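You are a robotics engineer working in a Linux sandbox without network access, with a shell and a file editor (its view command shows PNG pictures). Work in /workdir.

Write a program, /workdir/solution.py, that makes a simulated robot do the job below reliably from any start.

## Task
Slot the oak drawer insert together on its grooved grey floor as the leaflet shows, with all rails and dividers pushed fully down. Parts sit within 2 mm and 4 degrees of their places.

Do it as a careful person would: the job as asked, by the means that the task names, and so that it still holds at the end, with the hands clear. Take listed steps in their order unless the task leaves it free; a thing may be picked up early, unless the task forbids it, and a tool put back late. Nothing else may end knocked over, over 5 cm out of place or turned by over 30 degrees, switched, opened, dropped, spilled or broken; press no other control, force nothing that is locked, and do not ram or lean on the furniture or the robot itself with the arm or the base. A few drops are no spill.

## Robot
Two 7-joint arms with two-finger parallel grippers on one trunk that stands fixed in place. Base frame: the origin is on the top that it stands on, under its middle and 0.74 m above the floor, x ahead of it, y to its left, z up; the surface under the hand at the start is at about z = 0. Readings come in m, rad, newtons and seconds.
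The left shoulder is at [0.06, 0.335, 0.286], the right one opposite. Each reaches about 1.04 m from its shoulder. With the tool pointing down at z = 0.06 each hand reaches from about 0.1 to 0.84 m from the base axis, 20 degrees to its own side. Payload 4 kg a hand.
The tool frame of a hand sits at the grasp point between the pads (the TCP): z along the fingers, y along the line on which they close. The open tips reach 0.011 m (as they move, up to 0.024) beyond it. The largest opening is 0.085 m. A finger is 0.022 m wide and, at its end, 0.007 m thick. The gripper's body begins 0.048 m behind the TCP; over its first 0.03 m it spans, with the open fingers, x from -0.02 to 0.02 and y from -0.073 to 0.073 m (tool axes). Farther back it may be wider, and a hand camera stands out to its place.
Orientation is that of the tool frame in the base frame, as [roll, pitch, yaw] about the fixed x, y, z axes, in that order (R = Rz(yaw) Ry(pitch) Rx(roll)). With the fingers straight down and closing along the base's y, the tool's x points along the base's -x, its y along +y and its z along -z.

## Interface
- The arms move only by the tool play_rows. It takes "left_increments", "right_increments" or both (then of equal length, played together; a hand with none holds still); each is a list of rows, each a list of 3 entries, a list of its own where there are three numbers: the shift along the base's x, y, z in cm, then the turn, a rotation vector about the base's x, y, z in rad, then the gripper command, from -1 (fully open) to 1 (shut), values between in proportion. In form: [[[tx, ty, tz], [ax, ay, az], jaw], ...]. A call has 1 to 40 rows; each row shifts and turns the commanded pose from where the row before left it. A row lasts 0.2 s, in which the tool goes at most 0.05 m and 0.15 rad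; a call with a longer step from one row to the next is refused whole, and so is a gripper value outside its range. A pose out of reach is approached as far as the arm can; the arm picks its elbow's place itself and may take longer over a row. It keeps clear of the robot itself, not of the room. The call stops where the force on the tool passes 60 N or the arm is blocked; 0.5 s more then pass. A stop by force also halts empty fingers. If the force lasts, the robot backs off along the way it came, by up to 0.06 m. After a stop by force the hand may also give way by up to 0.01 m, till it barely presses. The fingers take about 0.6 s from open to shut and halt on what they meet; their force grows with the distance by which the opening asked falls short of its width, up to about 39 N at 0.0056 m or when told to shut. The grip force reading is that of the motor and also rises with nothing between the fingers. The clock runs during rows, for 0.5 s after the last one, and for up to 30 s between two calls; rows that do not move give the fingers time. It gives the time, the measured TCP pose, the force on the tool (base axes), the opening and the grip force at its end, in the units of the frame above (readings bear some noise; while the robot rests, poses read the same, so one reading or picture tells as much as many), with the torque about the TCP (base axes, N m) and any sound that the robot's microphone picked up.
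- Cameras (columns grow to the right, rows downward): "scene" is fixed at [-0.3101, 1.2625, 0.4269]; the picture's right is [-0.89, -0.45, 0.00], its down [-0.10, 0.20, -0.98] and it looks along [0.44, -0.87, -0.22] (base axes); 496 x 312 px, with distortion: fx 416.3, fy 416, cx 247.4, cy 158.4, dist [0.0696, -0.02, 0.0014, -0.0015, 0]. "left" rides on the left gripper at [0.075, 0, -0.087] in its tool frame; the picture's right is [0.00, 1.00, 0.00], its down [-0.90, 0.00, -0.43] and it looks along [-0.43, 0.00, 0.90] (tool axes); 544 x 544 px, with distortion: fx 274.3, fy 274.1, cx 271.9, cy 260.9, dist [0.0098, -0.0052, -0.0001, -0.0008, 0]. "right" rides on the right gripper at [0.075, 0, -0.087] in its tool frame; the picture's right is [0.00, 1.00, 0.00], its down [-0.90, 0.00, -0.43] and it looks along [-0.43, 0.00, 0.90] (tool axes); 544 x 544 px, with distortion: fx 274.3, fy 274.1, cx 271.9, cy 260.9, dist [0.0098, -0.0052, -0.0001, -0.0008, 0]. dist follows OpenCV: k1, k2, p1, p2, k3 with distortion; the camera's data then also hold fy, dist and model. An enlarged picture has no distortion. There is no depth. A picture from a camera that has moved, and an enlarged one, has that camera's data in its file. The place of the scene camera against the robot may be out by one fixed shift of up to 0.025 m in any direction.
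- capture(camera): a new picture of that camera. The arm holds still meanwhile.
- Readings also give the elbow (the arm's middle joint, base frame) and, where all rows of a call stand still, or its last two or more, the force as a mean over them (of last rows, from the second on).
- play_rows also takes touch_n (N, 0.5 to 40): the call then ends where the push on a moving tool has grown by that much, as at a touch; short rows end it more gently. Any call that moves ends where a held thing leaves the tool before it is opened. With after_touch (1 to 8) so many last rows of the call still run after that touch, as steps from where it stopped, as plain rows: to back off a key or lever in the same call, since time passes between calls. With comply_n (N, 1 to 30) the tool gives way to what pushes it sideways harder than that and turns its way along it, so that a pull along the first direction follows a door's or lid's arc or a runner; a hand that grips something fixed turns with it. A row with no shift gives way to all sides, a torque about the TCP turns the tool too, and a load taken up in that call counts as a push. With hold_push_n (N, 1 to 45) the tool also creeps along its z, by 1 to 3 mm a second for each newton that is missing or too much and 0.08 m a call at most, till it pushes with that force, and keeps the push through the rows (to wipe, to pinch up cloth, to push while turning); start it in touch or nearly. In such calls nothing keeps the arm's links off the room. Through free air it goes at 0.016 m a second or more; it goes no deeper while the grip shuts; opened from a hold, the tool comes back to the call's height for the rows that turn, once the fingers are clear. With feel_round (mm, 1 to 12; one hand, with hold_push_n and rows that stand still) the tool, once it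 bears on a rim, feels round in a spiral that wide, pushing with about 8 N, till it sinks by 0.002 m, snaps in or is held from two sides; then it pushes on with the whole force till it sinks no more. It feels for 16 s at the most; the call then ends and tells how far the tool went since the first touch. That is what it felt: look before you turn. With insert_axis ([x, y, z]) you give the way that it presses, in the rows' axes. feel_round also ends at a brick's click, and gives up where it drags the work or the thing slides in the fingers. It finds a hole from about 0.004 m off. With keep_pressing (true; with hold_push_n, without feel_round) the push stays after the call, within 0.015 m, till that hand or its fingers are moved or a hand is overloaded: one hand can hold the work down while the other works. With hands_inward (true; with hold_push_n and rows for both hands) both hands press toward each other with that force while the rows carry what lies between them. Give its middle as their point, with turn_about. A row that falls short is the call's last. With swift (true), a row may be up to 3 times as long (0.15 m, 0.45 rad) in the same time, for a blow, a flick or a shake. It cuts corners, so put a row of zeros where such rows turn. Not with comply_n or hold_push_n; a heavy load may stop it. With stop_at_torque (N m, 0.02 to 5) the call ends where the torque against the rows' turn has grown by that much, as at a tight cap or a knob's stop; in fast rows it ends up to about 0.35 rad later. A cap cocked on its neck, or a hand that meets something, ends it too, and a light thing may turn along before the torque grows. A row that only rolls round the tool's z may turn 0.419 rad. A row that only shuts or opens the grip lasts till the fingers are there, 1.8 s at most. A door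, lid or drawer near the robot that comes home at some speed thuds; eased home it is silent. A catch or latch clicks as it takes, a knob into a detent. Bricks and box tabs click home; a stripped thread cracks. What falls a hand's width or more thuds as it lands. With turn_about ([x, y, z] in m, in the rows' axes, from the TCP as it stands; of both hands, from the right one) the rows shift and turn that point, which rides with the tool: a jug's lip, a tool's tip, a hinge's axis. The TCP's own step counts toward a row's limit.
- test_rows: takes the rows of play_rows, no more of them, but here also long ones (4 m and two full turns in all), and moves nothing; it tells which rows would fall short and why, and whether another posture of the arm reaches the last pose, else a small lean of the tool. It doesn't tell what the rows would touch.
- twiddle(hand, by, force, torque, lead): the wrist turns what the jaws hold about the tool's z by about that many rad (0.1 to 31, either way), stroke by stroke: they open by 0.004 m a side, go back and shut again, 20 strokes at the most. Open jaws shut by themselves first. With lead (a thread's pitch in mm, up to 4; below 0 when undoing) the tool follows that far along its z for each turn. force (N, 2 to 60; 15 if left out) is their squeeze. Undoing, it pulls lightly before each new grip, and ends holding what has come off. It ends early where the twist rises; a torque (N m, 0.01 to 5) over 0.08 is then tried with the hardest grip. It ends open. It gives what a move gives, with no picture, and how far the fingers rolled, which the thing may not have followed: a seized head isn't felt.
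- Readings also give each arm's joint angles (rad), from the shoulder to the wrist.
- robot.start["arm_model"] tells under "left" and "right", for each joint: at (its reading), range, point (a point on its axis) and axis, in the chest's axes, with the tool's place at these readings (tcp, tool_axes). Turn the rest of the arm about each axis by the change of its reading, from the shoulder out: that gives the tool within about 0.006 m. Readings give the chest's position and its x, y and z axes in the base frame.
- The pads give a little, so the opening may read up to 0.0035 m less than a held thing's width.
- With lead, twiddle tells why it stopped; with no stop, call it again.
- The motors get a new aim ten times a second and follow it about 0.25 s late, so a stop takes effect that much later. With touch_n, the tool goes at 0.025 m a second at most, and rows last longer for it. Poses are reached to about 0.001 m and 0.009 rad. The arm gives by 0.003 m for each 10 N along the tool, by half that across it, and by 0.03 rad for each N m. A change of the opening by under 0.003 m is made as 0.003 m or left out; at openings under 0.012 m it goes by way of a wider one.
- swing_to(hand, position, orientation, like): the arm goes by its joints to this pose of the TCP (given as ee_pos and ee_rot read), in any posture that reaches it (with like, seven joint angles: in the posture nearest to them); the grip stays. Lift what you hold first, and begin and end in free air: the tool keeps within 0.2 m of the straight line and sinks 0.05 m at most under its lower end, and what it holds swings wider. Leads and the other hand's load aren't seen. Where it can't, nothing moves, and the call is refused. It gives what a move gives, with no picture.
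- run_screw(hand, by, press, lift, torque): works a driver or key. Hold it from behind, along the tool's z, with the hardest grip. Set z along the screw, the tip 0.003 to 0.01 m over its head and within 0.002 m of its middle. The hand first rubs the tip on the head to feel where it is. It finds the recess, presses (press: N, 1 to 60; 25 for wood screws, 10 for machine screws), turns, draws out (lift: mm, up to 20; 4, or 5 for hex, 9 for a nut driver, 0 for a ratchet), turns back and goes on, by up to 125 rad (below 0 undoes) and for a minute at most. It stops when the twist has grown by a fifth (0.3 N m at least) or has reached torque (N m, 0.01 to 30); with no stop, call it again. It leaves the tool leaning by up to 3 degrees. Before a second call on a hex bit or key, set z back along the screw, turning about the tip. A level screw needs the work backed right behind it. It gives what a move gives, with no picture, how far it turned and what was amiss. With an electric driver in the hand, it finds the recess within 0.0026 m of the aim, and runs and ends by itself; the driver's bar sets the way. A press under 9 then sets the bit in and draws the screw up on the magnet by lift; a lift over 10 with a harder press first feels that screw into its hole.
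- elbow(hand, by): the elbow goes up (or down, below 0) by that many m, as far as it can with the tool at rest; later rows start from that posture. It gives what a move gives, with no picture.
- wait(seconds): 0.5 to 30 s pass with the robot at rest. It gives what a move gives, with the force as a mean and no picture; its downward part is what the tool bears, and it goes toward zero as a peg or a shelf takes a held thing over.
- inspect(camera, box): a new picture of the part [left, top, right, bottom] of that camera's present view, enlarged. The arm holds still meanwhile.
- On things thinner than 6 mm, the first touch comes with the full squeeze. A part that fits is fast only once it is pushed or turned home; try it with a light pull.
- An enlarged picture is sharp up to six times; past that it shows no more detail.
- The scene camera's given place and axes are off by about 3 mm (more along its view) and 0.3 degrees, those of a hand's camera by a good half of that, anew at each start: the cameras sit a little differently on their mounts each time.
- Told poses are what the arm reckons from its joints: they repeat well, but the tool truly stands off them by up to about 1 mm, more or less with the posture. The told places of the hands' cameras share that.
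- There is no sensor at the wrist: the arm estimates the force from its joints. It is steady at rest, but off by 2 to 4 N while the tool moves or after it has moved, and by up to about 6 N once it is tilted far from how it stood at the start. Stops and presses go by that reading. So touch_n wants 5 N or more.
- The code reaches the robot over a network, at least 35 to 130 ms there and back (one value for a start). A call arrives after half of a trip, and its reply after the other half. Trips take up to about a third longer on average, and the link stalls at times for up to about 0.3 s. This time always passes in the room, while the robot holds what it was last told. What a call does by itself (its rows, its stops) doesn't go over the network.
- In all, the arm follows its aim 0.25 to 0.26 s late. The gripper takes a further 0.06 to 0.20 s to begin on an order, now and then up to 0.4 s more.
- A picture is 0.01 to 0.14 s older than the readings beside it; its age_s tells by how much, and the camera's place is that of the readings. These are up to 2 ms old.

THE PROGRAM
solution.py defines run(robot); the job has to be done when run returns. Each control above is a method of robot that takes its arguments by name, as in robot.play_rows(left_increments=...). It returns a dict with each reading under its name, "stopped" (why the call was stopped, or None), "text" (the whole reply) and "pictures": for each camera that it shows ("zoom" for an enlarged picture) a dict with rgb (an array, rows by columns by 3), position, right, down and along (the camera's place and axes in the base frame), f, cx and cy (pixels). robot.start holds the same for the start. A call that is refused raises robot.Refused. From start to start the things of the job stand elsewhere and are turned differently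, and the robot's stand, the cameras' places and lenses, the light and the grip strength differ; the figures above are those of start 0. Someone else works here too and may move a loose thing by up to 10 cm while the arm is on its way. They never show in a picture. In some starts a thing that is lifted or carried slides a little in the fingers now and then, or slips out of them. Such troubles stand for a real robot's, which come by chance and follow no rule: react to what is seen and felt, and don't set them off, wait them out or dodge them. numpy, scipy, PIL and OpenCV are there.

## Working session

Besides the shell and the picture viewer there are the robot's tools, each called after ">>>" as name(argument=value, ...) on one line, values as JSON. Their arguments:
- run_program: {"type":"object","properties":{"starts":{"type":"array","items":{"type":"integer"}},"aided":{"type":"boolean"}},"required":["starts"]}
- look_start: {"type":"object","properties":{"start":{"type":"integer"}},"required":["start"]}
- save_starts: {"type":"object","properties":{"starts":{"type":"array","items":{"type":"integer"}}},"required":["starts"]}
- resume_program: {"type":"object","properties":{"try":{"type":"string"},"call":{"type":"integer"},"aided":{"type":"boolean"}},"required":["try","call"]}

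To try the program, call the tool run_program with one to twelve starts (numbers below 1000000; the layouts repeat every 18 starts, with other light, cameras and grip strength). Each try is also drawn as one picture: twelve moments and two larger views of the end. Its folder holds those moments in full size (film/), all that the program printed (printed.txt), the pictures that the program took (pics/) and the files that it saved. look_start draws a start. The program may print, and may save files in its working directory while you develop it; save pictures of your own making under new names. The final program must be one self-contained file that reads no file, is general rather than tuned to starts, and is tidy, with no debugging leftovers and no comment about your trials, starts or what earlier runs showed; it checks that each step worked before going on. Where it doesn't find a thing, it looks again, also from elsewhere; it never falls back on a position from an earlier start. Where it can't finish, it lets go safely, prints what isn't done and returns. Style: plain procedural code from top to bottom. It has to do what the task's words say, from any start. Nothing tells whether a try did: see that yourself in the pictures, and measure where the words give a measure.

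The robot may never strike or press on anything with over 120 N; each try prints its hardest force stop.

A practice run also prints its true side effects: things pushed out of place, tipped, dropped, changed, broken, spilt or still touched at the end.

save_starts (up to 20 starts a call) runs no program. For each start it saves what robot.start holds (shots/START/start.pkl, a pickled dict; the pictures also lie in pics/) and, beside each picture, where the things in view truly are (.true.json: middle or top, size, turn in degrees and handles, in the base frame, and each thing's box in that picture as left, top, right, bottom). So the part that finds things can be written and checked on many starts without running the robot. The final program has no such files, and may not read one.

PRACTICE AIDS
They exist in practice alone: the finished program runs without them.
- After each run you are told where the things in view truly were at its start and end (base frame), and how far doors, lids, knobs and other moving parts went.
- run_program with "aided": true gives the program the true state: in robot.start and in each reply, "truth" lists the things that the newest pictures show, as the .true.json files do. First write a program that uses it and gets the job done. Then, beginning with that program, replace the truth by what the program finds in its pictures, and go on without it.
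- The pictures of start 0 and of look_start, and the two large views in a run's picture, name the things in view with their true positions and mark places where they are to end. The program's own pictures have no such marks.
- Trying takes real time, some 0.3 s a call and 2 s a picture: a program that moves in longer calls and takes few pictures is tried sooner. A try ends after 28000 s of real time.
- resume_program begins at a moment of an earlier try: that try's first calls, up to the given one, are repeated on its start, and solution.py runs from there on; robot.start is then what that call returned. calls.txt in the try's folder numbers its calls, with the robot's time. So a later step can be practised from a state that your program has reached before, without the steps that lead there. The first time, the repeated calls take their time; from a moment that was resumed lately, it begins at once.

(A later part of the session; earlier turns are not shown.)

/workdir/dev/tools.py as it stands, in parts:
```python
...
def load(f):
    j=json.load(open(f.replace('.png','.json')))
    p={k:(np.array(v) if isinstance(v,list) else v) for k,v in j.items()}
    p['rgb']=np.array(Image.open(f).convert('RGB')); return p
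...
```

```bash
cd /workdir && cat src/70_plan.py src/80_work.py src/90_run.py
```

```text
# ---------------------------------------------------------------- choosing grasps

# Where along a part (mm) the fingers find solid wood, the best spot first.
GRIP_SPOTS = {"cross rail": (0, -60, 60), "long rail": (7, -45, 57, -100, 103, -118, 118), "divider": (0, -8, 8)}
DEPTH_COSTS = {"face": {0.02: 0, 0.012: 0.4, 0.0047: 7.0}, "edge": {0.0095: 0, 0.007: 0.6}}
LEAN_COSTS = {0: 0, 0.25: 0.25, -0.25: 0.25, 0.5: 0.7, -0.5: 0.7}
HANDOVER_COST = 3.0
HOVER = 0.09


@functools.cache
def grasps(kind):
    """Ways to hold a part, as tool poses in its frame. Only those from its top can slot it in."""
    half, sites = SHAPES[kind]["half"], []
    for side, x in itertools.product((1, -1), np.array(GRIP_SPOTS[kind]) / 1000):
        sites.append(("face", [x, 0, side * half[2]], -side * Z, Y, 0.012, abs(x)))
        sites.append(("edge", [x, side * 0.006, 0], -side * Y, Z, 2 * half[2],
                      0.15 if kind == "divider" else abs(x)))
    for side in (1, -1) if kind == "divider" else ():
        sites.append(("edge", [0, side * 0.006, -0.007], -side * Y, X, 0.0468, 0))
        sites.append(("edge", [0, side * 0.006, 0.012], -side * Y, X, 0.072, 0.05))
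        sites.append(("face", [side * 0.0234, 0, -0.008], -side * X, Y, 0.012, 0.05))
    found = []
    for style, entry, way, closing, width, lever in sites:
        for depth, lean, sign in itertools.product(DEPTH_COSTS[style], LEAN_COSTS, (1, -1)):
            axes = np.array([np.cross(sign * closing, way), sign * closing, way]).T
            tips = pose(entry + way * (depth - 0.011 * abs(np.sin(lean))), axes) @ pose(turn=lean * Y)
            strain = (4 * lever + 120 * lever ** 2) * (2 if depth < 0.015 and style == "face" else 1)
            found.append({"tool": backed(tips, tip_of(width)), "width": width, "depth": depth,
                          "top": way[2] < 0,
                          "cost": DEPTH_COSTS[style][depth] + LEAN_COSTS[lean] + strain})
    return found


def cheapest(options, further_cost):
    """The option of least cost; the dear further cost is worked out only while it can matter."""
    best, least = None, np.inf
    for option in sorted(options, key=lambda option: option["cost"]):
        if option["cost"] >= least:
            break
        option["cost"] += further_cost(option)
        if option["cost"] < least:
            best, least = option, option["cost"]
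    return best


def arm_cost(cell, hand, tools):
    """How awkward tool poses are for the arm; those that were tried before count as worse."""
    room = postures(cell["arms"][hand], tools)[1]
    cost = np.where(room > 0.04, 0.15 / np.clip(room + 0.05, 0.01, 0.45) - 1 / 3, np.inf)
    for tried in cell["tried"][hand]:
        cost += 1.5 * ((np.linalg.norm(tools[:, :3, 3] - tried[:3, 3], axis=1) < 0.025)
                       & (np.abs(tools[:, :3, :3] - tried[:3, :3]).max((1, 2)) < 0.15))
    return cost


def room_cost(option, part, things):
    """How cramped the hand is at a grasp. Enters the opening that leaves it the most room."""
    tool, width, room = option["tool"], option["width"], 0.0012
    if not is_clear([hand_at(tool, width)], things, room):
        return np.inf
    for margin in (0.007, 0.004, 0.0025):
        gap = min(width + 2 * margin, OPEN_GAP)
        found = room_for(hand_at(tool, gap), things + [part], room) if margin > room else 0
        if found > room:
            room, option["opening"] = found, gap
    if "opening" not in option or not is_clear([hand_at(backed(tool, HOVER), option["opening"])], things):
        return np.inf
    return 0.003 / room - 0.003 / 0.007


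def setting_cost(cell, hand, kind, things, option):
    """What it costs to open the fingers where a part is set; a hand that holds it needs a way there."""
    cost = room_cost(option, thing_of(kind, option["frame"]), things)
    if cost < np.inf and hand in cell["held"] and not route(cell, hand, raised(option["tool"], HOVER)):
        return np.inf
    return cost


def choose_slot(cell, hand, held_at, places):
    """The best place for a part that the hand holds at this tool pose (part's frame), or None."""
    options = [{"place": place, "turning": HALF_TURNS[k], "width": 0.012,
                "frame": cell["floor"]["frame"] @ place_pose(place) @ HALF_TURNS[k]}
               for place in places for k in TURNINGS[place[0]]]
    tools = np.array([option["frame"] @ held_at for option in options])
    costs = np.maximum(arm_cost(cell, hand, tools), arm_cost(cell, hand, raised(tools, HOVER)))
    for option, tool, cost in zip(options, tools, costs):
        option.update(tool=tool, cost=cost if tool[2, 2] < -0.75 else np.inf)
    return cheapest(options, functools.partial(setting_cost, cell, hand, places[0][0], scenery(cell)))


def grasp_options(cell, hand, part, usable):
    tools = part["frame"] @ np.array([grasp["tool"] for grasp in usable])
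    costs = np.maximum(arm_cost(cell, hand, tools), arm_cost(cell, hand, backed(tools, HOVER)))
    return [dict(grasp, hand=hand, part=part, held_at=grasp["tool"], tool=tool,
                 cost=cost + grasp["cost"] + HANDOVER_COST * (not grasp["top"]))
            for grasp, tool, cost in zip(usable, tools, costs)]


def grasp_cost(cell, things, places, slots, option):
    """What it costs to get the fingers round the part and to slot it in from that hold."""
    part, hand = option["part"], option["hand"]
    cost = room_cost(option, part, without(things, part))
    if cost < np.inf and option["top"] and part["kind"] == places[0][0]:
        key = (hand, option["held_at"].tobytes())
        if key not in slots:
            slots[key] = choose_slot(cell, hand, option["held_at"], places)
        option["fits"] = bool(slots[key])
        cost += slots[key]["cost"] if slots[key] else HANDOVER_COST + 1
    return cost


def choose_pick(cell, parts, places):
    """The easiest of the parts to take from the table, with the hand and grasp for it, or None."""
    things, options = scenery(cell), []
    for part in parts:
        usable = [grasp for grasp in grasps(part["kind"]) if (part["frame"] @ grasp["tool"])[2, 2] < -0.75]
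        lifted = dict(part, frame=raised(part["frame"], 0.015))
        pinned = any(overlap(lifted, other) for other in without(cell["loose"], part))
        for hand in HANDS if usable and not pinned else ():
            options += grasp_options(cell, hand, part, usable)
    return cheapest(options, functools.partial(grasp_cost, cell, things, places, {}))


def wrist_spread(hand, tools, other_tools):
    """How far a hand's wrist is to its own side of the other hand's."""
    return (backed(tools, 0.25) - backed(other_tools, 0.25))[..., 1, 3] * (1 if hand == "left" else -1)


def choose_taking(cell, giver, tool, places):
    """The other hand's best grasp on the part that the giver holds at a tool pose, or None."""
    giving, part = bodies_at(cell, giver, tool)
    usable = [grasp for grasp in grasps(part["kind"]) if grasp["top"] and grasp["depth"] > 0.01]
    options = [option for option in grasp_options(cell, OTHER[giver], part, usable)
               if option["cost"] < 3 and wrist_spread(giver, tool, option["tool"]) > 0.2]
    best = cheapest(options, functools.partial(grasp_cost, cell, scenery(cell) + [giving], places, {}))
    if best and best["fits"] and route(cell, OTHER[giver], backed(best["tool"], HOVER),
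                                       scenery(cell) + [giving, part]):
        return best
    return None


def choose_meeting(cell, giver, places):
    """A tool pose for the giver at which its part offers the top edge to the other hand, or None."""
    part, toward = cell["held"][giver], 1 if giver == "left" else -1
    frames = np.array([pose([x, y, z], yaw * Z) @ pose(turn=toward * roll * X) @ pose(turn=spin * Z)
                       for x in (0.33, 0.4) for y in np.arange(-0.3, 0.4, 0.11) for z in (0.16, 0.22)
                       for yaw in (0, -0.5, 0.5) for roll in (0.5, 0.8, 1.1, 1.5)
                       for spin in np.arange(4) * np.pi / 2])
    tools, middles = frames @ inverse(part["grip"]), frames[:, :3, 3]
    takings = [frames @ backed(HALF_TURNS[k], 0.03) for k in (1, 3)]
    beside_insert = gap_to(cell["floor"], middles * [1, 1, 0])
    costs = (arm_cost(cell, giver, tools) + np.min([arm_cost(cell, OTHER[giver], t) for t in takings], 0)
             + np.abs(tools[:, 2, 2] - takings[0][:, 2, 2]) + np.abs(middles[:, 1] - part["frame"][1, 3])
             + 5 * middles[:, 2] - 15 * np.clip(beside_insert, 0, 0.06)
             + 10 * np.clip(0.25 - wrist_spread(giver, tools, takings[0]), 0, None))
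    order = [k for k in np.argsort(costs) if costs[k] < np.inf]
    free = (tools[k] for k in order if is_clear(bodies_at(cell, giver, tools[k]), scenery(cell), 0.03))
    return next((tool for tool in itertools.islice(free, 12)
                 if choose_taking(cell, giver, tool, places) and route(cell, giver, tool)), None)


def choose_spot(cell, hand):
    """A free spot on the table where the held part can be set down as it is held, or None."""
    part = cell["held"][hand]
    up = max((Y, -Y, Z, -Z), key=lambda axis: -(part["grip"][:3, :3] @ axis)[2])
    resting = pose(Z * abs(up @ part["shape"]["half"]), np.array([X, np.cross(up, X), up]))
    frames = np.array([pose([x, y, 0], yaw * Z) @ resting for x in np.arange(0.15, 0.6, 0.04)
                       for y in np.arange(-0.6, 0.7, 0.04) for yaw in np.arange(4) * np.pi / 2])
    middle = np.mean([thing["frame"][1, 3] for thing in cell["fixed"][1:] + [cell["floor"]]])
    reach = np.abs(frames[:, 1, :3]) @ part["shape"]["half"]
    frames = frames[np.abs(frames[:, 1, 3] - middle) + reach < 0.53]
    tools = frames @ inverse(part["grip"])
    costs = arm_cost(cell, hand, tools) + np.linalg.norm(frames[:, :2, 3] - part["frame"][:2, 3], axis=1)
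    options = [{"frame": frame, "tool": tool, "cost": cost, "width": part["width"]}
               for frame, tool, cost in zip(frames, tools, costs)]
    return cheapest(options, functools.partial(spot_cost, cell, hand, scenery(cell)))


def spot_cost(cell, hand, things, option):
    lying = dict(cell["held"][hand], frame=option["frame"])
    room = 0.05
    for thing in things:
        room = min(room, clearance(lying, thing))
        if room < 0.008:
            return np.inf
    return 0.03 / room - 0.6 + setting_cost(cell, hand, lying["kind"], things, option)


# ---------------------------------------------------------------- handling the parts

AIM_GIVE = np.array([0.003] * 3 + [0.01] * 3)
AT_REST = np.array([0.001, 0.001, 0.0005, 0.003, 0.003, 0.01])
SLIDES = np.array([pose([x, 0, z], pitch * Y) for x in np.arange(-0.024, 0.0241, 0.0015)
                   for z in np.arange(-0.01, 0.0161, 0.002) for pitch in np.arange(-0.35, 0.36, 0.05)])
SEARCH = [(0, 0), (0, 0), (0.6, 0.6), (-0.6, -0.6), (0.6, -0.6), (-0.6, 0.6), (1.3, 0), (-1.3, 0)]
STRIDE = 0.003


def sight_part(cell, hand, part):
    """Looks at a part from close by, and gives its pose as this arm has to reckon with it."""
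    view = look(cell, hand)
    near = [dict(thing, give=VIEW_GIVE) for thing in landmarks(without(scenery(cell), part))]
    seen = dict(part, give=AT_REST)
    fit([view], [seen] + near, (), (6, 4, 3, 2, 1.5, 1), 2 * VIEW_GIVE)
    share = match([view], seen, near)[0]
    note("   sight", diff(as_told(view) @ seen["frame"], part["frame"]), round(share, 2), [(t["kind"][0], *np.round(match([view], t, near + [seen]), 2).tolist()) for t in near if match([view], t, near + [seen])[1] > 0.05])  # DEV
    require(share > 0.5, f"a {part['kind']} is not where it was")
    return as_told(view) @ seen["frame"]


def sight_grip(cell, hand, view):
    """Measures how the held part sits in the fingers, where it may have slid."""
    part, tool, others = cell["held"][hand], tool_pose(cell, hand), assembly(cell)
    axes = np.abs(part["grip"][:3, :3].T)
    seen = dict(part, give=np.r_[axes @ [0.002, 0.001, 0.001], axes @ [0.002, 0.008, 0.004]])
    fit([view], [seen], others, (5, 4, 3, 2, 1.5, 1))
    share = match([view], seen, others)[0]
    if share < 0.7:
        frames = tool @ SLIDES @ part["grip"]
        likely = frames[np.argsort(-support([view], part["shape"]["fine"], frames))[:6]]
        shifted = dict(seen, give=3 * seen["give"])
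        best_of([view], shifted, others, [seen["frame"], *likely], (3, 2, 1.5, 1))
        note("   slide?", round(share, 2), diff(shifted["frame"], part["frame"]), np.round(match([view], shifted, others), 2))  # DEV
        if match([view], shifted, others)[0] > share + 0.1:
            seen = shifted
    note("   grip", diff(seen["frame"], part["frame"]), np.round(match([view], seen, others), 2))  # DEV
    require(match([view], seen, others)[0] > 0.45, f"a {part['kind']} sits askew in the fingers")
    part.update(frame=seen["frame"], grip=inverse(tool) @ seen["frame"])


def sight_seat(cell, hand, slot):
    """Looks past the held part at the insert, and gives the tool pose that seats the part."""
    part, view = cell["held"][hand], look(cell, hand)
    sight_grip(cell, hand, view)
    group, others = assembly(cell), cell["loose"] + cell["fixed"] + [part]
    fit([view], group, others, (8, 6, 4, 3, 2, 1.5, 1, 1), AIM_GIVE)
    note("   floor", diff(as_told(view) @ group[0]["frame"], cell["floor"]["frame"]), round(share_of([view], group, others), 2), "seat", diff(seat_among(group, slot["place"]), group[0]["frame"] @ place_pose(slot["place"])))  # DEV
    require(share_of([view], group, others) > 0.5, "the floor has been moved")
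    cell["floor"]["frame"] = levelled(as_told(view) @ group[0]["frame"], 0.006)
    return as_told(view) @ seat_among(group, slot["place"]) @ slot["turning"] @ inverse(part["grip"])


def let_go(cell, hand, opening):
    cell["held"].pop(hand, None)
    set_gap(cell, hand, opening)
    move(cell, hand, [backed(tool_pose(cell, hand), 0.07)], stride=0.015)


def take(cell, pick):
    """Closes a hand on a part, after two looks at it on the way in."""
    hand, part, goal = pick["hand"], pick["part"], pick["tool"]
    note("== take", hand, show(part), "cost", round(pick["cost"], 2), "at", pick["held_at"][:3, 3], "way", pick["held_at"][:3, 2], "depth", pick["depth"], "opening", pick["opening"])  # DEV
    cell["tried"][hand].append(goal)
    set_gap(cell, hand, pick["opening"])
    travel(cell, hand, backed(goal, HOVER))
    for distance in (0.02, 0.008):
        goal = sight_part(cell, hand, part) @ pick["held_at"]
        move(cell, hand, [backed(goal, pick["depth"] + distance)], touch_n=8)
    move(cell, hand, [backed(goal, pick["depth"] + 0.003), goal], touch_n=8)
    note("   at grasp", diff(tool_pose(cell, hand), goal), reading(cell, hand, "contact_force"))  # DEV
    arrived = is_at(cell, hand, goal, 0.003)
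    if arrived:
        set_gap(cell, hand, 0)
    note("   closed", reading(cell, hand, "finger_gap"), reading(cell, hand, "grip_force"), reading(cell, hand, "contact_force"))  # DEV
    if not arrived or abs(reading(cell, hand, "finger_gap") - pick["width"] + 0.001) > 0.003:
        let_go(cell, hand, pick["opening"])
        raise RuntimeError(f"the {hand} hand did not get hold of a {part['kind']}")
    miss = (inverse(tool_pose(cell, hand)) @ goal)[:3, 3] * [1, 0, 1]
    cell["loose"] = without(cell["loose"], part)
    cell["held"][hand] = dict(part, grip=pose(miss) @ inverse(pick["held_at"]), width=pick["width"])


def hand_over(cell, giver, meeting, places):
    """Passes the held part to the other hand, which takes it by its top edge."""
    note("== meeting", meeting[:3, 3], meeting[:3, 2])  # DEV
    cell["tried"][giver].append(meeting)
    travel(cell, giver, meeting)
    sight_grip(cell, giver, look(cell, giver))
    pick = choose_taking(cell, giver, tool_pose(cell, giver), places)
    require(pick, "the other hand finds no hold on the part")
    take(cell, pick)
    let_go(cell, giver, cell["held"][giver]["width"] + 0.014)
    park(cell, giver)


def bear_down(cell, hand, seat, press):
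    """Lowers the tool in short steps, steering toward the seat, until the arm has given way by
    press; then eases off. Gives the height above the seat at which it came to bear."""
    lag, height = 0.0, tool_pose(cell, hand)[2, 3] - seat[2, 3]
    while lag < press and height > -0.006:
        tool = tool_pose(cell, hand)
        halfway = pose([*(tool[:2, 3] + seat[:2, 3]) / 2, tool[2, 3] - STRIDE],
                       pose(turn=turn_between(tool, seat) / 2)[:3, :3] @ tool[:3, :3])
        move(cell, hand, [halfway])
        before, height = height, tool_pose(cell, hand)[2, 3] - seat[2, 3]
        lag = max(lag + STRIDE - (before - height), 0)
        note("      down", diff(tool_pose(cell, hand), seat), round(lag * 1000, 1), reading(cell, hand, "contact_force"))  # DEV
    move(cell, hand, [raised(tool_pose(cell, hand), lag)])
    return height


def slot_in(cell, hand, slot):
    """Lowers the held part into its place and presses it home; where it catches, aims anew."""
    part = cell["held"][hand]
    note("== slot", hand, slot["place"], round(slot["cost"], 2), slot["opening"])  # DEV
    cell["tried"][hand].append(slot["tool"])
    travel(cell, hand, raised(slot["tool"], HOVER))
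    slot = dict(slot, tool=sight_seat(cell, hand, slot))
    require(room_cost(slot, dict(part, frame=slot["frame"]), scenery(cell)) < np.inf,
            f"a {part['kind']} has slid too far in the fingers")
    move(cell, hand, [raised(slot["tool"], ENTRY[part["kind"]] + 0.012)], stride=0.015)
    for attempt, offset in enumerate(SEARCH):
        seat = pose(slot["frame"][:3, :2] @ offset / 1000) @ sight_seat(cell, hand, slot)
        move(cell, hand, [raised(seat, tool_pose(cell, hand)[2, 3] - seat[2, 3] - 0.001)])
        height = bear_down(cell, hand, seat, 0.006 + 0.0007 * attempt)
        if height < 0.0018:
            height = tool_pose(cell, hand)[2, 3] - sight_seat(cell, hand, slot)[2, 3]
        note("   attempt", attempt, "height", round(1000 * height, 1))  # DEV
        if height < 0.0025:
            cell["seated"][slot["place"]] = False
            let_go(cell, hand, slot["opening"])
            return
        move(cell, hand, [raised(tool_pose(cell, hand), 0.007)], stride=STRIDE)
    raise RuntimeError(f"a {part['kind']} does not go in")


def put_aside(cell, hand):
    """Sets the held part down on a free spot of the table, or else on whatever is beneath it."""
    part, spot = cell["held"][hand], choose_spot(cell, hand)
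    if spot:
        note("== aside", hand, show(dict(part, frame=spot["frame"])), round(spot["cost"], 2))  # DEV
        cell["tried"][hand].append(spot["tool"])
        travel(cell, hand, raised(spot["tool"], HOVER))
    move(cell, hand, [raised(tool_pose(cell, hand), -0.003 - outline(part)[:, 2].min())], touch_n=7)
    move(cell, hand, [raised(tool_pose(cell, hand), 0.001)])
    cell["loose"].append(thing_of(part["kind"], part["frame"]))
    let_go(cell, hand, spot["opening"] if spot else part["width"] + 0.008)


# ---------------------------------------------------------------- the job

def lies_on_insert(cell, part):
    points = carry(inverse(cell["floor"]["frame"]), outline(part))
    return (np.abs(points[:, :2]) < cell["floor"]["shape"]["half"][:2] - 0.001).all(1).any()


def fill_place(cell, places):
    """Fills one of the places, unless a part first has to be moved out of the way or taken anew."""
    kind = places[0][0]
    strays = [part for part in cell["loose"] if lies_on_insert(cell, part)]
    pick = (choose_pick(cell, strays, places)
            or choose_pick(cell, [part for part in cell["loose"] if part["kind"] == kind], places))
    require(pick, f"no {kind} is in sight and within reach")
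    hand, slot = pick["hand"], None
    park(cell, OTHER[hand])
    take(cell, pick)
    rise(cell, hand)
    sight_grip(cell, hand, look(cell, hand))
    in_the_way = len(strays) > 1 and lies_on_insert(cell, pick["part"])
    if pick["part"]["kind"] == kind and pick["depth"] > 0.006 and not in_the_way:
        slot = choose_slot(cell, hand, inverse(cell["held"][hand]["grip"]), places)
        meeting = None if slot else choose_meeting(cell, hand, places)
        if meeting is not None:
            hand_over(cell, hand, meeting, places)
            hand = OTHER[hand]
            slot = choose_slot(cell, hand, inverse(cell["held"][hand]["grip"]), places)
    if slot:
        slot_in(cell, hand, slot)
    else:
        put_aside(cell, hand)


def free_hands(cell):
    """Gets both hands into free air with nothing in them."""
    if len(cell["held"]) == 2:
        giver = next(iter(cell["held"]))
        let_go(cell, giver, cell["held"][giver]["width"] + 0.014)
    for hand in HANDS:
        rise(cell, hand)
    for hand in list(cell["held"]):
        if route(cell, OTHER[hand], PARKS[OTHER[hand]]):
            park(cell, OTHER[hand])
        put_aside(cell, hand)


def run(robot):
    # "seated" tells for each place that has been filled whether it has been checked since.
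    cell = {"robot": robot, "now": dict(robot.start), "floor": None, "fixed": [TRUNK], "loose": [],
            "seated": {}, "held": {}, "surveys": 0, "jaw": dict.fromkeys(HANDS, -1.0),
            "arms": {hand: read_arm(robot.start, hand) for hand in HANDS},
            "mounts": {hand: np.eye(4) for hand in HANDS}, "tried": {hand: [] for hand in HANDS}}
    for hand in HANDS:
        rise(cell, hand, 0.36)
    surveyed = False
    for _ in range(60):
        try:
            if not surveyed:
                free_hands(cell)
                survey(cell)
                surveyed = True
            step = next((step for step in STEPS if not all(map(cell["seated"].get, step))), None)
            if step is None:
                break
            places = [place for place in step if place not in cell["seated"]]
            if places:
                fill_place(cell, places)
            else:
                check_seats(cell)
        except (RuntimeError, robot.Refused) as trouble:
            print(f"Trouble: {trouble}.")
            note("!! TROUBLE", trouble)  # DEV
            surveyed = False
            cell["troubles"] = cell.get("troubles", 0) + 1  # DEV
            if cell["troubles"] > 7:  # DEV
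                break  # DEV
    for clear_up in (free_hands, functools.partial(park, hand="left"), functools.partial(park, hand="right")):
        try:
            clear_up(cell)
        except (RuntimeError, robot.Refused) as trouble:
            print(f"Trouble: {trouble}.")
    undone = [place for step in STEPS for place in step if not cell["seated"].get(place)]
    print(f"Not done: {undone}." if undone else "All rails and dividers are slotted in.")
```

```bash
cd /workdir && cat dev/build.py dev/lib.py dev/lg.sh dev/ed.py dev/t3.py dev/pics.py; ls dev runs
```

```text
import sys,glob
src=sorted(glob.glob('/workdir/src/*.py')); T=[open(f).read() for f in src]
if len(sys.argv)>1 and sys.argv[1]=='final':
    out=''.join(l for l in ''.join(T).splitlines(True) if not l.rstrip().endswith('# DEV'))
else:
    out=T[0]+open('/workdir/dev/devhead.py').read()+''.join(T[1:])+''.join(open(f).read() for f in sys.argv[1:])+open('/workdir/dev/devtail.py').read()
open('/workdir/solution.py','w').write(out); compile(out,'s','exec'); print(len(out.splitlines()),'lines')
import glob,pickle,os,time
_T=[open(f).read() for f in sorted(glob.glob('/workdir/src/*.py'))]; _src=_T[0]+open('/workdir/dev/devhead.py').read()+''.join(_T[1:])
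exec(compile(_src,'/tmp/all.py','exec')); open('/tmp/all.py','w').write(_src)
np.set_printoptions(precision=3,suppress=True,linewidth=170)
NAMES={'grooved insert floor':'floor','cross rail':'cross rail','long rail':'long rail','short dark divider':'divider','long rail board':'long rack','cross rail board':'cross rack'}
def draw(view,things,scale=1,others=None):
    im=np.clip(view['image']*(150/np.percentile(view['image'],90)*1.3),0,255).astype(np.uint8)
    im=np.ascontiguousarray(cv2.resize(im,None,fx=scale,fy=scale,interpolation=cv2.INTER_CUBIC))
    for t in things:
        e=t['shape']['fine']; i=seen_edges(view,t,things if others is None else others)
        if not len(i): continue
        rel=inverse(view['frame'])@t['frame']; h=e['along'][i]*e['length'][i,None]*0.25
        a=(pixels(view,carry(rel,e['point'][i]-h))+.5)*scale-.5; b=(pixels(view,carry(rel,e['point'][i]+h))+.5)*scale-.5
        m=measure_edges(view,t,i,1.2); g=m['clear']*np.exp(-.5*(m['offset']/1.2)**2)
        for p,q,k in zip(a,b,g): cv2.line(im,tuple(np.int32(p*16).tolist()),tuple(np.int32(q*16).tolist()),(0,255,0) if k>.4 else (255,0,60),1,cv2.LINE_AA,4)
    return im
def sheet(ims,cols,path,size=None):
    ims=[cv2.resize(i,(size,size),interpolation=cv2.INTER_AREA) if size else i for i in ims]
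    while len(ims)%cols: ims.append(ims[0]*0)
    cv2.imwrite(path,np.vstack([np.hstack(ims[i:i+cols]) for i in range(0,len(ims),cols)])[...,::-1])
def survey_of(s):
    d=pickle.load(open(sorted(glob.glob(f'/workdir/runs/*_start{s}/survey.pkl'))[-1],'rb'))
    views=[make_view(x['pictures']['zoom'],x['hand'],np.eye(4)) for x in d['shots']]
    T={}
    for x in d['shots']:
        for t in x['truth']: T[(t['name'],tuple(np.round(t['centre'],2)))]=t
    return d,views,list(T.values())

class Done(Exception): pass
class Replay:
    class Refused(Exception): pass
    def __init__(s,folder,upto=10**9):
        d=pickle.load(open(folder+'/calls.pkl','rb')); s.start=d['start']; s.calls=d['calls']; s.n=0; s.folder=folder; s.pics=sorted(glob.glob(folder+'/pics/*_zoom.png')); s.upto=upto
    def __getattr__(s,name):
        def call(**k):
            if s.n>=min(len(s.calls),s.upto): raise Done()
            n,k0,r=s.calls[s.n]; s.n+=1
            if n!=name: raise Done(f'diverged at {s.n}: {n} vs {name}')
            if isinstance(r,str): raise s.Refused(r)
            for c,p in r.get('pictures',{}).items(): p['rgb']=cv2.imread(s.pics.pop(0))[...,::-1]
            if name=='inspect': note('   [picture',s.n,k['camera'],']')
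            return r
        return call
#!/bin/bash
# lg.sh folder : condensed log
grep -v "      down\|picture\|^cross r\|^long r\|^divider\|^floor\|^trunk\|^leaflet\|^stand\|^wall\|^tried" runs/$1/log.txt | sed 's/np.float64//g; s/  */ /g' | cut -c1-${2:-200}
def sub(p,a,b,n=1):
    p='/workdir/src/'+p; s=open(p).read(); assert a in s,(p,a); open(p,'w').write(s.replace(a,b) if n==0 else s.replace(a,b,n))
def between(p,a,b,new):
    p='/workdir/src/'+p; s=open(p).read(); i=s.index(a); j=s.index(b,i) if b else len(s); open(p,'w').write(s[:i]+new+s[j:])
exec(open('/workdir/dev/lib.py').read())
import sys
def compare(things,truth):
    for t in truth:
        k=NAMES.get(t['name'],'leaflet' if 'leaflet' in t['name'] else None)
        if k is None: continue
        c=np.array(t['centre'])
        if 'rack' in k: c[2]=0
        if k=='leaflet': c=c*[1,1,0]-[0.0965,0,0]
        m=[x for x in things if x['kind']==k]
        if not m: print('   MISSING',k); continue
        x=min(m,key=lambda x:np.linalg.norm(x['frame'][:3,3]-c)); F=x['frame']
        e=(F[:3,3]-c)*1000; yaw=np.degrees(np.arctan2(F[1,0],F[0,0])); tilt=np.degrees(np.arccos(np.clip(F[2,2],-1,1)))
        dy=(yaw-t['yaw']-(90 if 'rack' in k else 0)+180)%360-180
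        if k in('divider','cross rail','long rack'): dy=(dy+90)%180-90
        bad=np.linalg.norm(e)>(3 if k!='leaflet' else 12) or abs(dy)>2 or (k!='leaflet' and abs(tilt-t['tilt'])>3)
        if bad or VERB: print('   BAD' if bad else '   ok ',k,c,e,'dyaw %.1f tilt %.1f/%d'%(dy,tilt,t['tilt']),np.round(match(views,x,things),2))
LOG['file']=sys.stdout
VERB=len(sys.argv)==2
for s in map(int,sys.argv[1:]):
    d,views,truth=survey_of(s); views=views[:12]; t0=time.time()
    for v in views: edge_maps(v); segments(v)
    t1=time.time(); things=[]; mounts={h:np.eye(4) for h in HANDS}
    for k in ('floor','cross rack','long rack'):
        t=find_fixture(views,k,things)
        if t: things.append(t)
    fit(views,things,reaches=(8,8,6,6,4,4,3,2,1.5,1),slack=VIEW_GIVE,mounts=mounts)
    if VERB: print([(mounts[h][:3,3]*1000,turn_between(np.eye(4),mounts[h])*1000) for h in HANDS],[round(float(match([v],things[0])[0]),2) for v in views])
    things.append(find_fixture(views,'leaflet',things)); stand=thing_of('stand',things[-1]['frame'])
    t2=time.time()
    things+=find_parts(views,{'cross rail':3,'long rail':4,'divider':4},things+[stand])
    fit(views,things,reaches=(2,1.5,1),slack=VIEW_GIVE,mounts=mounts)
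    print('shares',[(t['kind'][0],round(float(match(views,t,things)[0]),2)) for t in things]); print('start',s,'times %.1f %.1f %.1f'%(t1-t0,t2-t1,time.time()-t2)); compare(things,truth)
    for t in things:
        if t['kind'] in PARTS and min(np.linalg.norm(t['frame'][:3,3]-x['centre']) for x in truth)>0.005: print('   FALSE',show(t),np.array([match([v],t,things) for v in views]).T.round(2))
    sheet([draw(views[i],things) for i in (0,1,2,4,6,9)],3,'/tmp/m.png')
"""pics.py FOLDER n n n ... : sheet of the program's pictures by call number"""
import sys,pickle,glob,cv2,numpy as np
f='/workdir/runs/'+sys.argv[1]; d=pickle.load(open(f+'/calls.pkl','rb')); P=sorted(glob.glob(f+'/pics/*_zoom.png'))
idx=[i+1 for i,c in enumerate(d['calls']) if c[0]=='inspect']
ims=[]
for n in map(int,sys.argv[2:]):
    im=cv2.imread(P[idx.index(n)]).astype(np.float32); im=np.clip(im*200/np.percentile(im,95),0,255).astype(np.uint8)
    cv2.putText(im,str(n),(5,20),0,0.7,(0,0,255),2); ims.append(im)
c=min(3,len(ims))
while len(ims)%c: ims.append(ims[0]*0)
cv2.imwrite('/tmp/p.png',np.vstack([np.hstack(ims[i:i+c]) for i in range(0,len(ims),c)]))
dev:
build.py
cache.py
collect.py
devhead.py
devtail.py
ed.py
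ex1.py
ex2.py
ex3.py
exA.py
exS.py
kin_test.py
layout0.pkl
layout1.pkl
layout10.pkl
layout11.pkl
layout12.pkl
layout13.pkl
layout14.pkl
layout15.pkl
layout16.pkl
layout17.pkl
layout2.pkl
layout3.pkl
layout4.pkl
layout5.pkl
layout6.pkl
layout7.pkl
layout8.pkl
layout9.pkl
lg.sh
lib.py
mini.py
mock.py
mockall.sh
mont.py
pics.py
slips.py
t1.py
t2.py
t3.py
t4.py
t5.py
tools.py

runs:
002_start0
003_start14
004_start10
005_start0
006_start0
007_start0
007_start1
007_start10
007_start13
007_start17
007_start2
007_start4
007_start7
007_start8
008_start11
008_start12
008_start14
008_start15
008_start16
008_start3
008_start5
008_start6
008_start9
009_start3
009_start6
010_start10
010_start14
010_start2
010_start3
011_start3
012_start11
012_start16
012_start3
012_start6
013_start18
013_start20
013_start22
013_start25
013_start28
013_start30
013_start33
013_start35
```

```bash
cd /workdir && cat dev/devhead.py dev/devtail.py; dev/lg.sh 013_start25 160 | grep -v "travel\|  grip\| sight \| floor \|closed\|at grasp" | head -80; grep -n "^tried" runs/013_start25/log.txt
```

```text
import pickle, time, traceback
np.set_printoptions(precision=4,suppress=True,linewidth=200)
LOG={'file':None}
def note(*a):
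    print(*a,file=LOG['file'],flush=True)
def show(t):
    F=t['frame']; return f"{t['kind']:10s} {(F[:3,3]*1000).round(1)} yaw {np.degrees(np.arctan2(F[1,0],F[0,0])):.2f} tilt {np.degrees(np.arccos(np.clip(F[2,2],-1,1))):.2f}"
def diff(A,B):
    D=inverse(B)@A; return f"{(D[:3,3]*1000).round(2)} mm {(turn_between(np.eye(4),D)*1000).round(1)} mrad"
class Recorder:
    def __init__(s,robot): s.robot=robot; s.start=robot.start; s.Refused=robot.Refused; s.calls=[]; s.n=0
    def __getattr__(s,name):
        def call(**k):
            s.n+=1
            try: r=getattr(s.robot,name)(**k)
            except s.Refused as e: s.calls.append((name,k,str(e))); note('   REFUSED',name,e); raise
            s.calls.append((name,k,dict(r,pictures={c:{a:b for a,b in p.items() if a!='rgb'} for c,p in r.get('pictures',{}).items()})))
            if name=='inspect': note('   [picture',s.n,k['camera'],']')
            return r
        return call

real_run=run
def run(robot):
    LOG['file']=open('log.txt','w'); rec=Recorder(robot); t=time.process_time()
    try: real_run(rec)
    except Exception: note(traceback.format_exc()); print(traceback.format_exc()[-600:])
    note('cpu',time.process_time()-t)
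    pickle.dump({'start':robot.start,'calls':rec.calls},open('calls.pkl','wb'))
== take right cross rail [ 459.2 -278.9 33.6] yaw 174.25 tilt 0.56 cost 0.0 at [0. 0. 0.0285] way [ 0. 0. -1.] depth 0.02 opening 0.026000000000000002
 grip [-0.54 -0.14 -0.11] mm [-0.2 -2. 0.6] mrad [0.85 0.37]
== slot right ('cross rail', -125, 0) 0.01 0.026000000000000002
 stopped stopped (right hand): the held thing left the tool; the commanded pose is now the measured one
!! TROUBLE a cross rail slipped out of the fingers
== take left cross rail [363. 45.8 36.2] yaw -3.60 tilt 0.18 cost 0.0 at [0. 0. 0.0285] way [ 0. 0. -1.] depth 0.02 opening 0.026000000000000002
 stopped stopped in row 6 (left hand): the held thing left the tool; the commanded pose is now the measured one
!! TROUBLE a cross rail slipped out of the fingers
== take right cross rail [353.4 87.7 17.9] yaw 0.96 tilt 90.24 cost 3.11 at [ 0. -0.017 0. ] way [0. 1. 0.] depth 0.0095 opening 0.063
 stopped stopped in row 5 (right hand): the held thing left the tool; the commanded pose is now the measured one
!! TROUBLE a cross rail slipped out of the fingers
== take right cross rail [354.2 87.6 17.8] yaw 1.43 tilt 90.23 cost 3.11 at [ 0. -0.017 0. ] way [0. 1. 0.] depth 0.0095 opening 0.063
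 grip [-0.28 -0.73 0.17] mm [ 0.3 -1. 4. ] mrad [0.86 0.5 ]
== meeting [ 0.4001 -0.2018 0.1719] [ 0.004 0.6965 -0.7176]
 grip [0.19 0.91 0.55] mm [0.1 0.5 2.3] mrad [0.88 0.5 ]
== take left cross rail [ 400.2 -189.3 159.3] yaw -0.13 tilt 45.77 cost 0.67 at [0.06 0. 0.0285] way [ 0. 0. -1.] depth 0.02 opening 0.026000000000000002
== slot left ('cross rail', 35, 0) 0.0 0.026000000000000002
 grip [-0.59 -0.04 0.03] mm [-0. 0.2 0. ] mrad [0.74 0.23]
 stopped stopped in row 4 (left hand): the held thing left the tool; the commanded pose is now the measured one
!! TROUBLE a cross rail slipped out of the fingers
== take right cross rail [325.6 49. 17.9] yaw -2.80 tilt 90.22 cost 3.11 at [ 0. -0.017 0. ] way [0. 1. 0.] depth 0.0095 opening 0.063
 grip [-0.57 -0.5 0.8 ] mm [ 0.3 -0.5 3.4] mrad [0.88 0.47]
== meeting [ 0.4007 -0.2017 0.1709] [ 0.0034 0.6965 -0.7175]
 grip [0.15 0.15 0.1 ] mm [ 0.2 0.2 -0.6] mrad [0.87 0.47]
== take left cross rail [ 400.6 -190. 159.3] yaw 0.15 tilt 45.94 cost 0.68 at [-0.06 0. 0.0285] way [ 0. 0. -1.] depth 0.02 opening 0.026000000000000002
== slot left ('cross rail', 35, 0) 0.0 0.026000000000000002
 REFUSED swing_to it found no way there; nothing moved
!! TROUBLE it found no way there; nothing moved
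== aside left cross rail [ 190. -240. 24.5] yaw -90.00 tilt 0.00 0.22
== take right cross rail [ 464.2 -229. 33.2] yaw 174.26 tilt 0.47 cost 0.0 at [0. 0. 0.0285] way [ 0. 0. -1.] depth 0.02 opening 0.026000000000000002
 grip [-0.23 -0.38 -0.45] mm [ 0.2 -4.7 0.4] mrad [0.81 0.36]
== slot right ('cross rail', -125, 0) 0.03 0.026000000000000002
 grip [ 1.02 1.37 -0. ] mm [0. 0. 0.2] mrad [0.86 0.34]
 grip [0.42 0.22 0. ] mm [ 0. -1.5 0.1] mrad [0.87 0.34]
 grip [-0.57 -0.05 -0.02] mm [ 0.1 -2.3 1. ] mrad [0.88 0.34]
 attempt 0 height -0.5
== take right cross rail [ 454.3 -328.5 33.6] yaw 174.25 tilt 0.57 cost 0.67 at [-0.06 0. 0.0285] way [ 0. 0. -1.] depth 0.02 opening 0.026000000000000002
 grip [ 0.35 -0.83 0.1 ] mm [ 0. -1.9 0.4] mrad [0.76 0.21]
== slot right ('cross rail', 35, 0) 0.06 0.026000000000000002
 grip [ 0.65 1.8 -0.17] mm [-0.1 -3.8 -1.7] mrad [0.81 0.22]
 grip [ 0.62 0.2 -0.52] mm [ 0. -4.2 1.1] mrad [0.85 0.23]
 grip [ 0.13 0.27 -0.06] mm [-0. -0.1 -0.3] mrad [0.84 0.21]
 attempt 0 height -0.6
== take left cross rail [ 190.4 -239.7 24.5] yaw 90.38 tilt 0.29 cost 0.0 at [0. 0. 0.0285] way [ 0. 0. -1.] depth 0.02 opening 0.026000000000000002
 grip [-0.18 -0.39 -0.13] mm [ 0.4 -1.5 -0.4] mrad [0.83 0.36]
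== slot left ('cross rail', 125, 0) 0.03 0.026000000000000002
 grip [-0.42 0.2 -0.1 ] mm [ 0.2 -2.5 -0.9] mrad [0.82 0.36]
 grip [-0.09 -0.16 0.03] mm [ 0.1 -4.1 0.1] mrad [0.85 0.36]
 grip [-0.07 0.1 0.22] mm [-0. -2.7 -0.3] mrad [0.85 0.36]
 attempt 0 height -0.4
 seat ('cross rail', -125, 0) [ 0.42 0.4 -0.46] mm [-5.6 -0.8 -1.3] mrad 0.84 True
 seat ('cross rail', 35, 0) [-0.13 0.39 -0.22] mm [-0.8 0.7 0.2] mrad 0.84 True
 seat ('cross rail', 125, 0) [ 0.1 0.17 -0.19] mm [ 7.4 -2.3 1.7] mrad 0.85 True
== take left long rail [348.5 429.3 31.3] yaw 1.58 tilt 0.19 cost 0.23 at [0.007 0. 0.0265] way [ 0. 0. -1.] depth 0.02 opening 0.026000000000000002
 grip [-0.21 0.4 -0.48] mm [0.1 3.1 1.2] mrad [0.83 0.34]
== slot left ('long rail', 0, 30) 0.03 0.026000000000000002
 grip [-0.85 0.05 0.04] mm [0. 0.5 0.6] mrad [0.8 0.32]
 grip [-0.18 0.1 0.04] mm [-0. 0.5 -0.4] mrad [0.76 0.32]
 grip [0.28 0.33 0.08] mm [ 0. -0.3 -0.3] mrad [0.84 0.3 ]
 attempt 0 height -0.0
== take left long rail [349.9 379.2 31.5] yaw 1.55 tilt 0.06 cost 0.32 at [0.007 0. 0.0265] way [ 0. 0. -1.] depth 0.02 opening 0.026000000000000002
 stopped stopped in row 5 (left hand): the held thing left the tool; the commanded pose is now the measured one
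!! TROUBLE a long rail slipped out of the fingers
== take left long rail [351.5 329.4 31.5] yaw 1.55 tilt 0.10 cost 0.34 at [0.007 0. 0.0265] way [ 0. 0. -1.] depth 0.02 opening 0.026000000000000002
 stopped stopped in row 5 (left hand): the held thing left the tool; the commanded pose is now the measured one
!! TROUBLE a long rail slipped out of the fingers
cpu 1000.718136895
27:tried 301 [('l', 0.83, 2.15), ('l', 0.85, 1.94), ('l', 0.87, 1.91), ('l', 0.9, 1.87), ('c', 0.85, 1.27), ('c', 0.9, 1.19), ('c', 0.88, 1.15), ('d', 0.9, 0.72), ('d', 0.91, 0.69), ('d', 0.86, 0.42)]
71:tried 301 [('l', 0.87, 4.55), ('l', 0.85, 4.51), ('l', 0.88, 4.32), ('l', 0.82, 4.04), ('c', 0.85, 2.56), ('c', 0.88, 2.45), ('c', 0.88, 2.29), ('d', 0.91, 1.36), ('d', 0.87, 0.85)]
128:tried 301 [('l', 0.87, 2.18), ('l', 0.9, 2.13), ('l', 0.82, 2.05), ('l', 0.87, 1.96), ('c', 0.86, 1.4), ('c', 0.86, 1.09), ('c', 0.87, 1.04), ('d', 0.9, 0.85), ('d', 0.88, 0.69), ('d', 0.88, 0.47)]
173:tried 301 [('l', 0.83, 4.17), ('l', 0.9, 4.15), ('l', 0.86, 4.06), ('l', 0.89, 3.78), ('c', 0.86, 2.84), ('c', 0.86, 2.23), ('c', 0.86, 2.2), ('d', 0.89, 1.69), ('d', 0.89, 1.39), ('d', 0.86, 0.88)]
228:tried 301 [('l', 0.85, 2.2), ('l', 0.86, 2.19), ('l', 0.85, 2.1), ('l', 0.82, 2.01), ('c', 0.86, 1.68), ('c', 0.85, 1.21), ('c', 0.87, 1.12), ('d', 0.89, 0.98), ('d', 0.91, 0.73), ('d', 0.88, 0.44)]
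272:tried 301 [('l', 0.87, 4.66), ('l', 0.85, 4.42), ('l', 0.86, 4.37), ('l', 0.83, 4.18), ('c', 0.93, 3.41), ('c', 0.87, 2.22), ('c', 0.86, 2.22), ('d', 0.89, 1.87), ('d', 0.9, 1.41), ('d', 0.88, 0.89)]
327:tried 301 [('l', 0.83, 2.2), ('l', 0.91, 1.94), ('l', 0.88, 1.83), ('l', 0.84, 1.79), ('c', 0.9, 1.67), ('c', 0.86, 1.13), ('c', 0.86, 1.11), ('d', 0.89, 0.95), ('d', 0.9, 0.7), ('d', 0.86, 0.43)]
371:tried 301 [('l', 0.86, 4.38), ('l', 0.83, 4.24), ('l', 0.82, 4.12), ('l', 0.88, 3.91), ('c', 0.91, 3.28), ('c', 0.85, 2.51), ('c', 0.87, 2.25), ('d', 0.89, 1.94), ('d', 0.9, 1.41), ('d', 0.87, 0.85)]
449:tried 301 [('l', 0.86, 2.65), ('l', 0.83, 2.16), ('l', 0.89, 2.15), ('l', 0.89, 2.07), ('c', 0.9, 1.94), ('c', 0.86, 1.08), ('c', 0.87, 1.04), ('d', 0.88, 0.74), ('d', 0.88, 0.64), ('d', 0.88, 0.48)]
494:tried 301 [('l', 0.83, 4.36), ('l', 0.86, 4.18), ('l', 0.9, 4.03), ('l', 0.88, 3.96), ('c', 0.89, 3.93), ('c', 0.86, 2.18), ('c', 0.87, 2.15), ('d', 0.88, 1.5), ('d', 0.89, 1.35), ('d', 0.87, 0.91)]
571:tried 301 [('l', 0.87, 2.2), ('l', 0.86, 2.19), ('l', 0.87, 2.04), ('c', 0.85, 2.02), ('l', 0.82, 1.95), ('c', 0.86, 1.19), ('c', 0.87, 1.12), ('d', 0.88, 0.73), ('d', 0.91, 0.68), ('d', 0.87, 0.42)]
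615:tried 301 [('l', 0.86, 5.07), ('l', 0.88, 4.72), ('l', 0.87, 4.09), ('l', 0.82, 4.0), ('c', 0.86, 2.26), ('c', 0.86, 2.2), ('d', 0.88, 1.48), ('d', 0.89, 1.33), ('d', 0.87, 0.88)]
720:tried 298 [('l', 0.86, 2.21), ('l', 0.83, 2.1), ('l', 0.9, 1.96), ('c', 0.85, 1.92), ('l', 0.84, 1.79), ('d', 0.88, 0.8), ('d', 0.9, 0.7), ('d', 0.86, 0.64), ('d', 0.87, 0.44)]
859:tried 301 [('l', 0.86, 2.17), ('l', 0.86, 2.16), ('l', 0.82, 1.97), ('d', 0.89, 0.89), ('d', 0.9, 0.71), ('d', 0.88, 0.43)]
903:tried 301 [('l', 0.85, 4.87), ('l', 0.88, 4.69), ('l', 0.82, 4.18), ('d', 0.89, 1.7), ('d', 0.88, 1.36), ('d', 0.87, 0.89)]
```

```bash
cd /workdir && ls runs/013_start25 | head; python3 - <<'E'
import pickle
d=pickle.load(open('runs/013_start25/calls.pkl','rb'))
idx=[(i+1,c[1]['camera'],c[1]['box']==[92,0,452,360]) for i,c in enumerate(d['calls']) if c[0]=='inspect']
print([ (a,b[0]) for a,b,c in idx if c])
E
```

```text
calls.pkl
calls.txt
film
film.png
log.txt
pics
printed.txt
solution.py
[(5, 'r'), (7, 'r'), (9, 'r'), (11, 'r'), (13, 'r'), (15, 'r'), (18, 'l'), (20, 'l'), (22, 'l'), (24, 'l'), (26, 'l'), (28, 'l'), (31, 'r'), (33, 'r'), (35, 'r'), (37, 'r'), (39, 'r'), (41, 'r'), (44, 'l'), (46, 'l'), (48, 'l'), (50, 'l'), (52, 'l'), (54, 'l'), (69, 'r'), (71, 'r'), (73, 'r'), (75, 'r'), (77, 'r'), (79, 'r'), (82, 'l'), (84, 'l'), (86, 'l'), (88, 'l'), (90, 'l'), (92, 'l'), (96, 'r'), (98, 'r'), (100, 'r'), (102, 'r'), (104, 'r'), (106, 'r'), (109, 'l'), (111, 'l'), (113, 'l'), (115, 'l'), (117, 'l'), (119, 'l'), (132, 'r'), (134, 'r'), (136, 'r'), (138, 'r'), (140, 'r'), (142, 'r'), (145, 'l'), (147, 'l'), (149, 'l'), (151, 'l'), (153, 'l'), (155, 'l'), (158, 'r'), (160, 'r'), (162, 'r'), (164, 'r'), (166, 'r'), (168, 'r'), (171, 'l'), (173, 'l'), (175, 'l'), (177, 'l'), (179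, 'l'), (181, 'l'), (195, 'r'), (197, 'r'), (199, 'r'), (201, 'r'), (203, 'r'), (205, 'r'), (208, 'l'), (210, 'l'), (212, 'l'), (214, 'l'), (216, 'l'), (218, 'l'), (221, 'r'), (223, 'r'), (225, 'r'), (227, 'r'), (229, 'r'), (231, 'r'), (234, 'l'), (236, 'l'), (238, 'l'), (240, 'l'), (242, 'l'), (244, 'l'), (278, 'r'), (280, 'r'), (282, 'r'), (284, 'r'), (286, 'r'), (288, 'r'), (291, 'l'), (293, 'l'), (295, 'l'), (297, 'l'), (299, 'l'), (301, 'l'), (305, 'r'), (307, 'r'), (309, 'r'), (311, 'r'), (313, 'r'), (315, 'r'), (318, 'l'), (320, 'l'), (322, 'l'), (324, 'l'), (326, 'l'), (328, 'l'), (365, 'r'), (367, 'r'), (369, 'r'), (371, 'r'), (373, 'r'), (375, 'r'), (378, 'l'), (380, 'l'), (382, 'l'), (384, 'l'), (386, 'l'), (388, 'l'), (391, 'r'), (393, 'r'), (395, 'r'), (397, 'r'), (399, 'r'), (401, 'r'), (404, 'l'), (406, 'l'), (408, 'l'), (410, 'l'), (412, 'l'), (414, 'l'), (472, 'r'), (474, 'r'), (476, 'r'), (478, 'r'), (480, 'r'), (482, 'r'), (485, 'l'), (487, 'l'), (489, 'l'), (491, 'l'), (493, 'l'), (495, 'l'), (525, 'l'), (527, 'l'), (529, 'l'), (583, 'r'), (585, 'r'), (587, 'r'), (589, 'r'), (591, 'r'), (593, 'r'), (596, 'l'), (598, 'l'), (600, 'l'), (602, 'l'), (604, 'l'), (606, 'l'), (609, 'r'), (611, 'r'), (613, 'r'), (615, 'r'), (617, 'r'), (619, 'r'), (622, 'l'), (624, 'l'), (626, 'l'), (628, 'l'), (630, 'l'), (632, 'l')]
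```

```bash
cd /workdir && python3 dev/pics.py 013_start25 5 7 9 11 13 15
```

```text
(no output)
```

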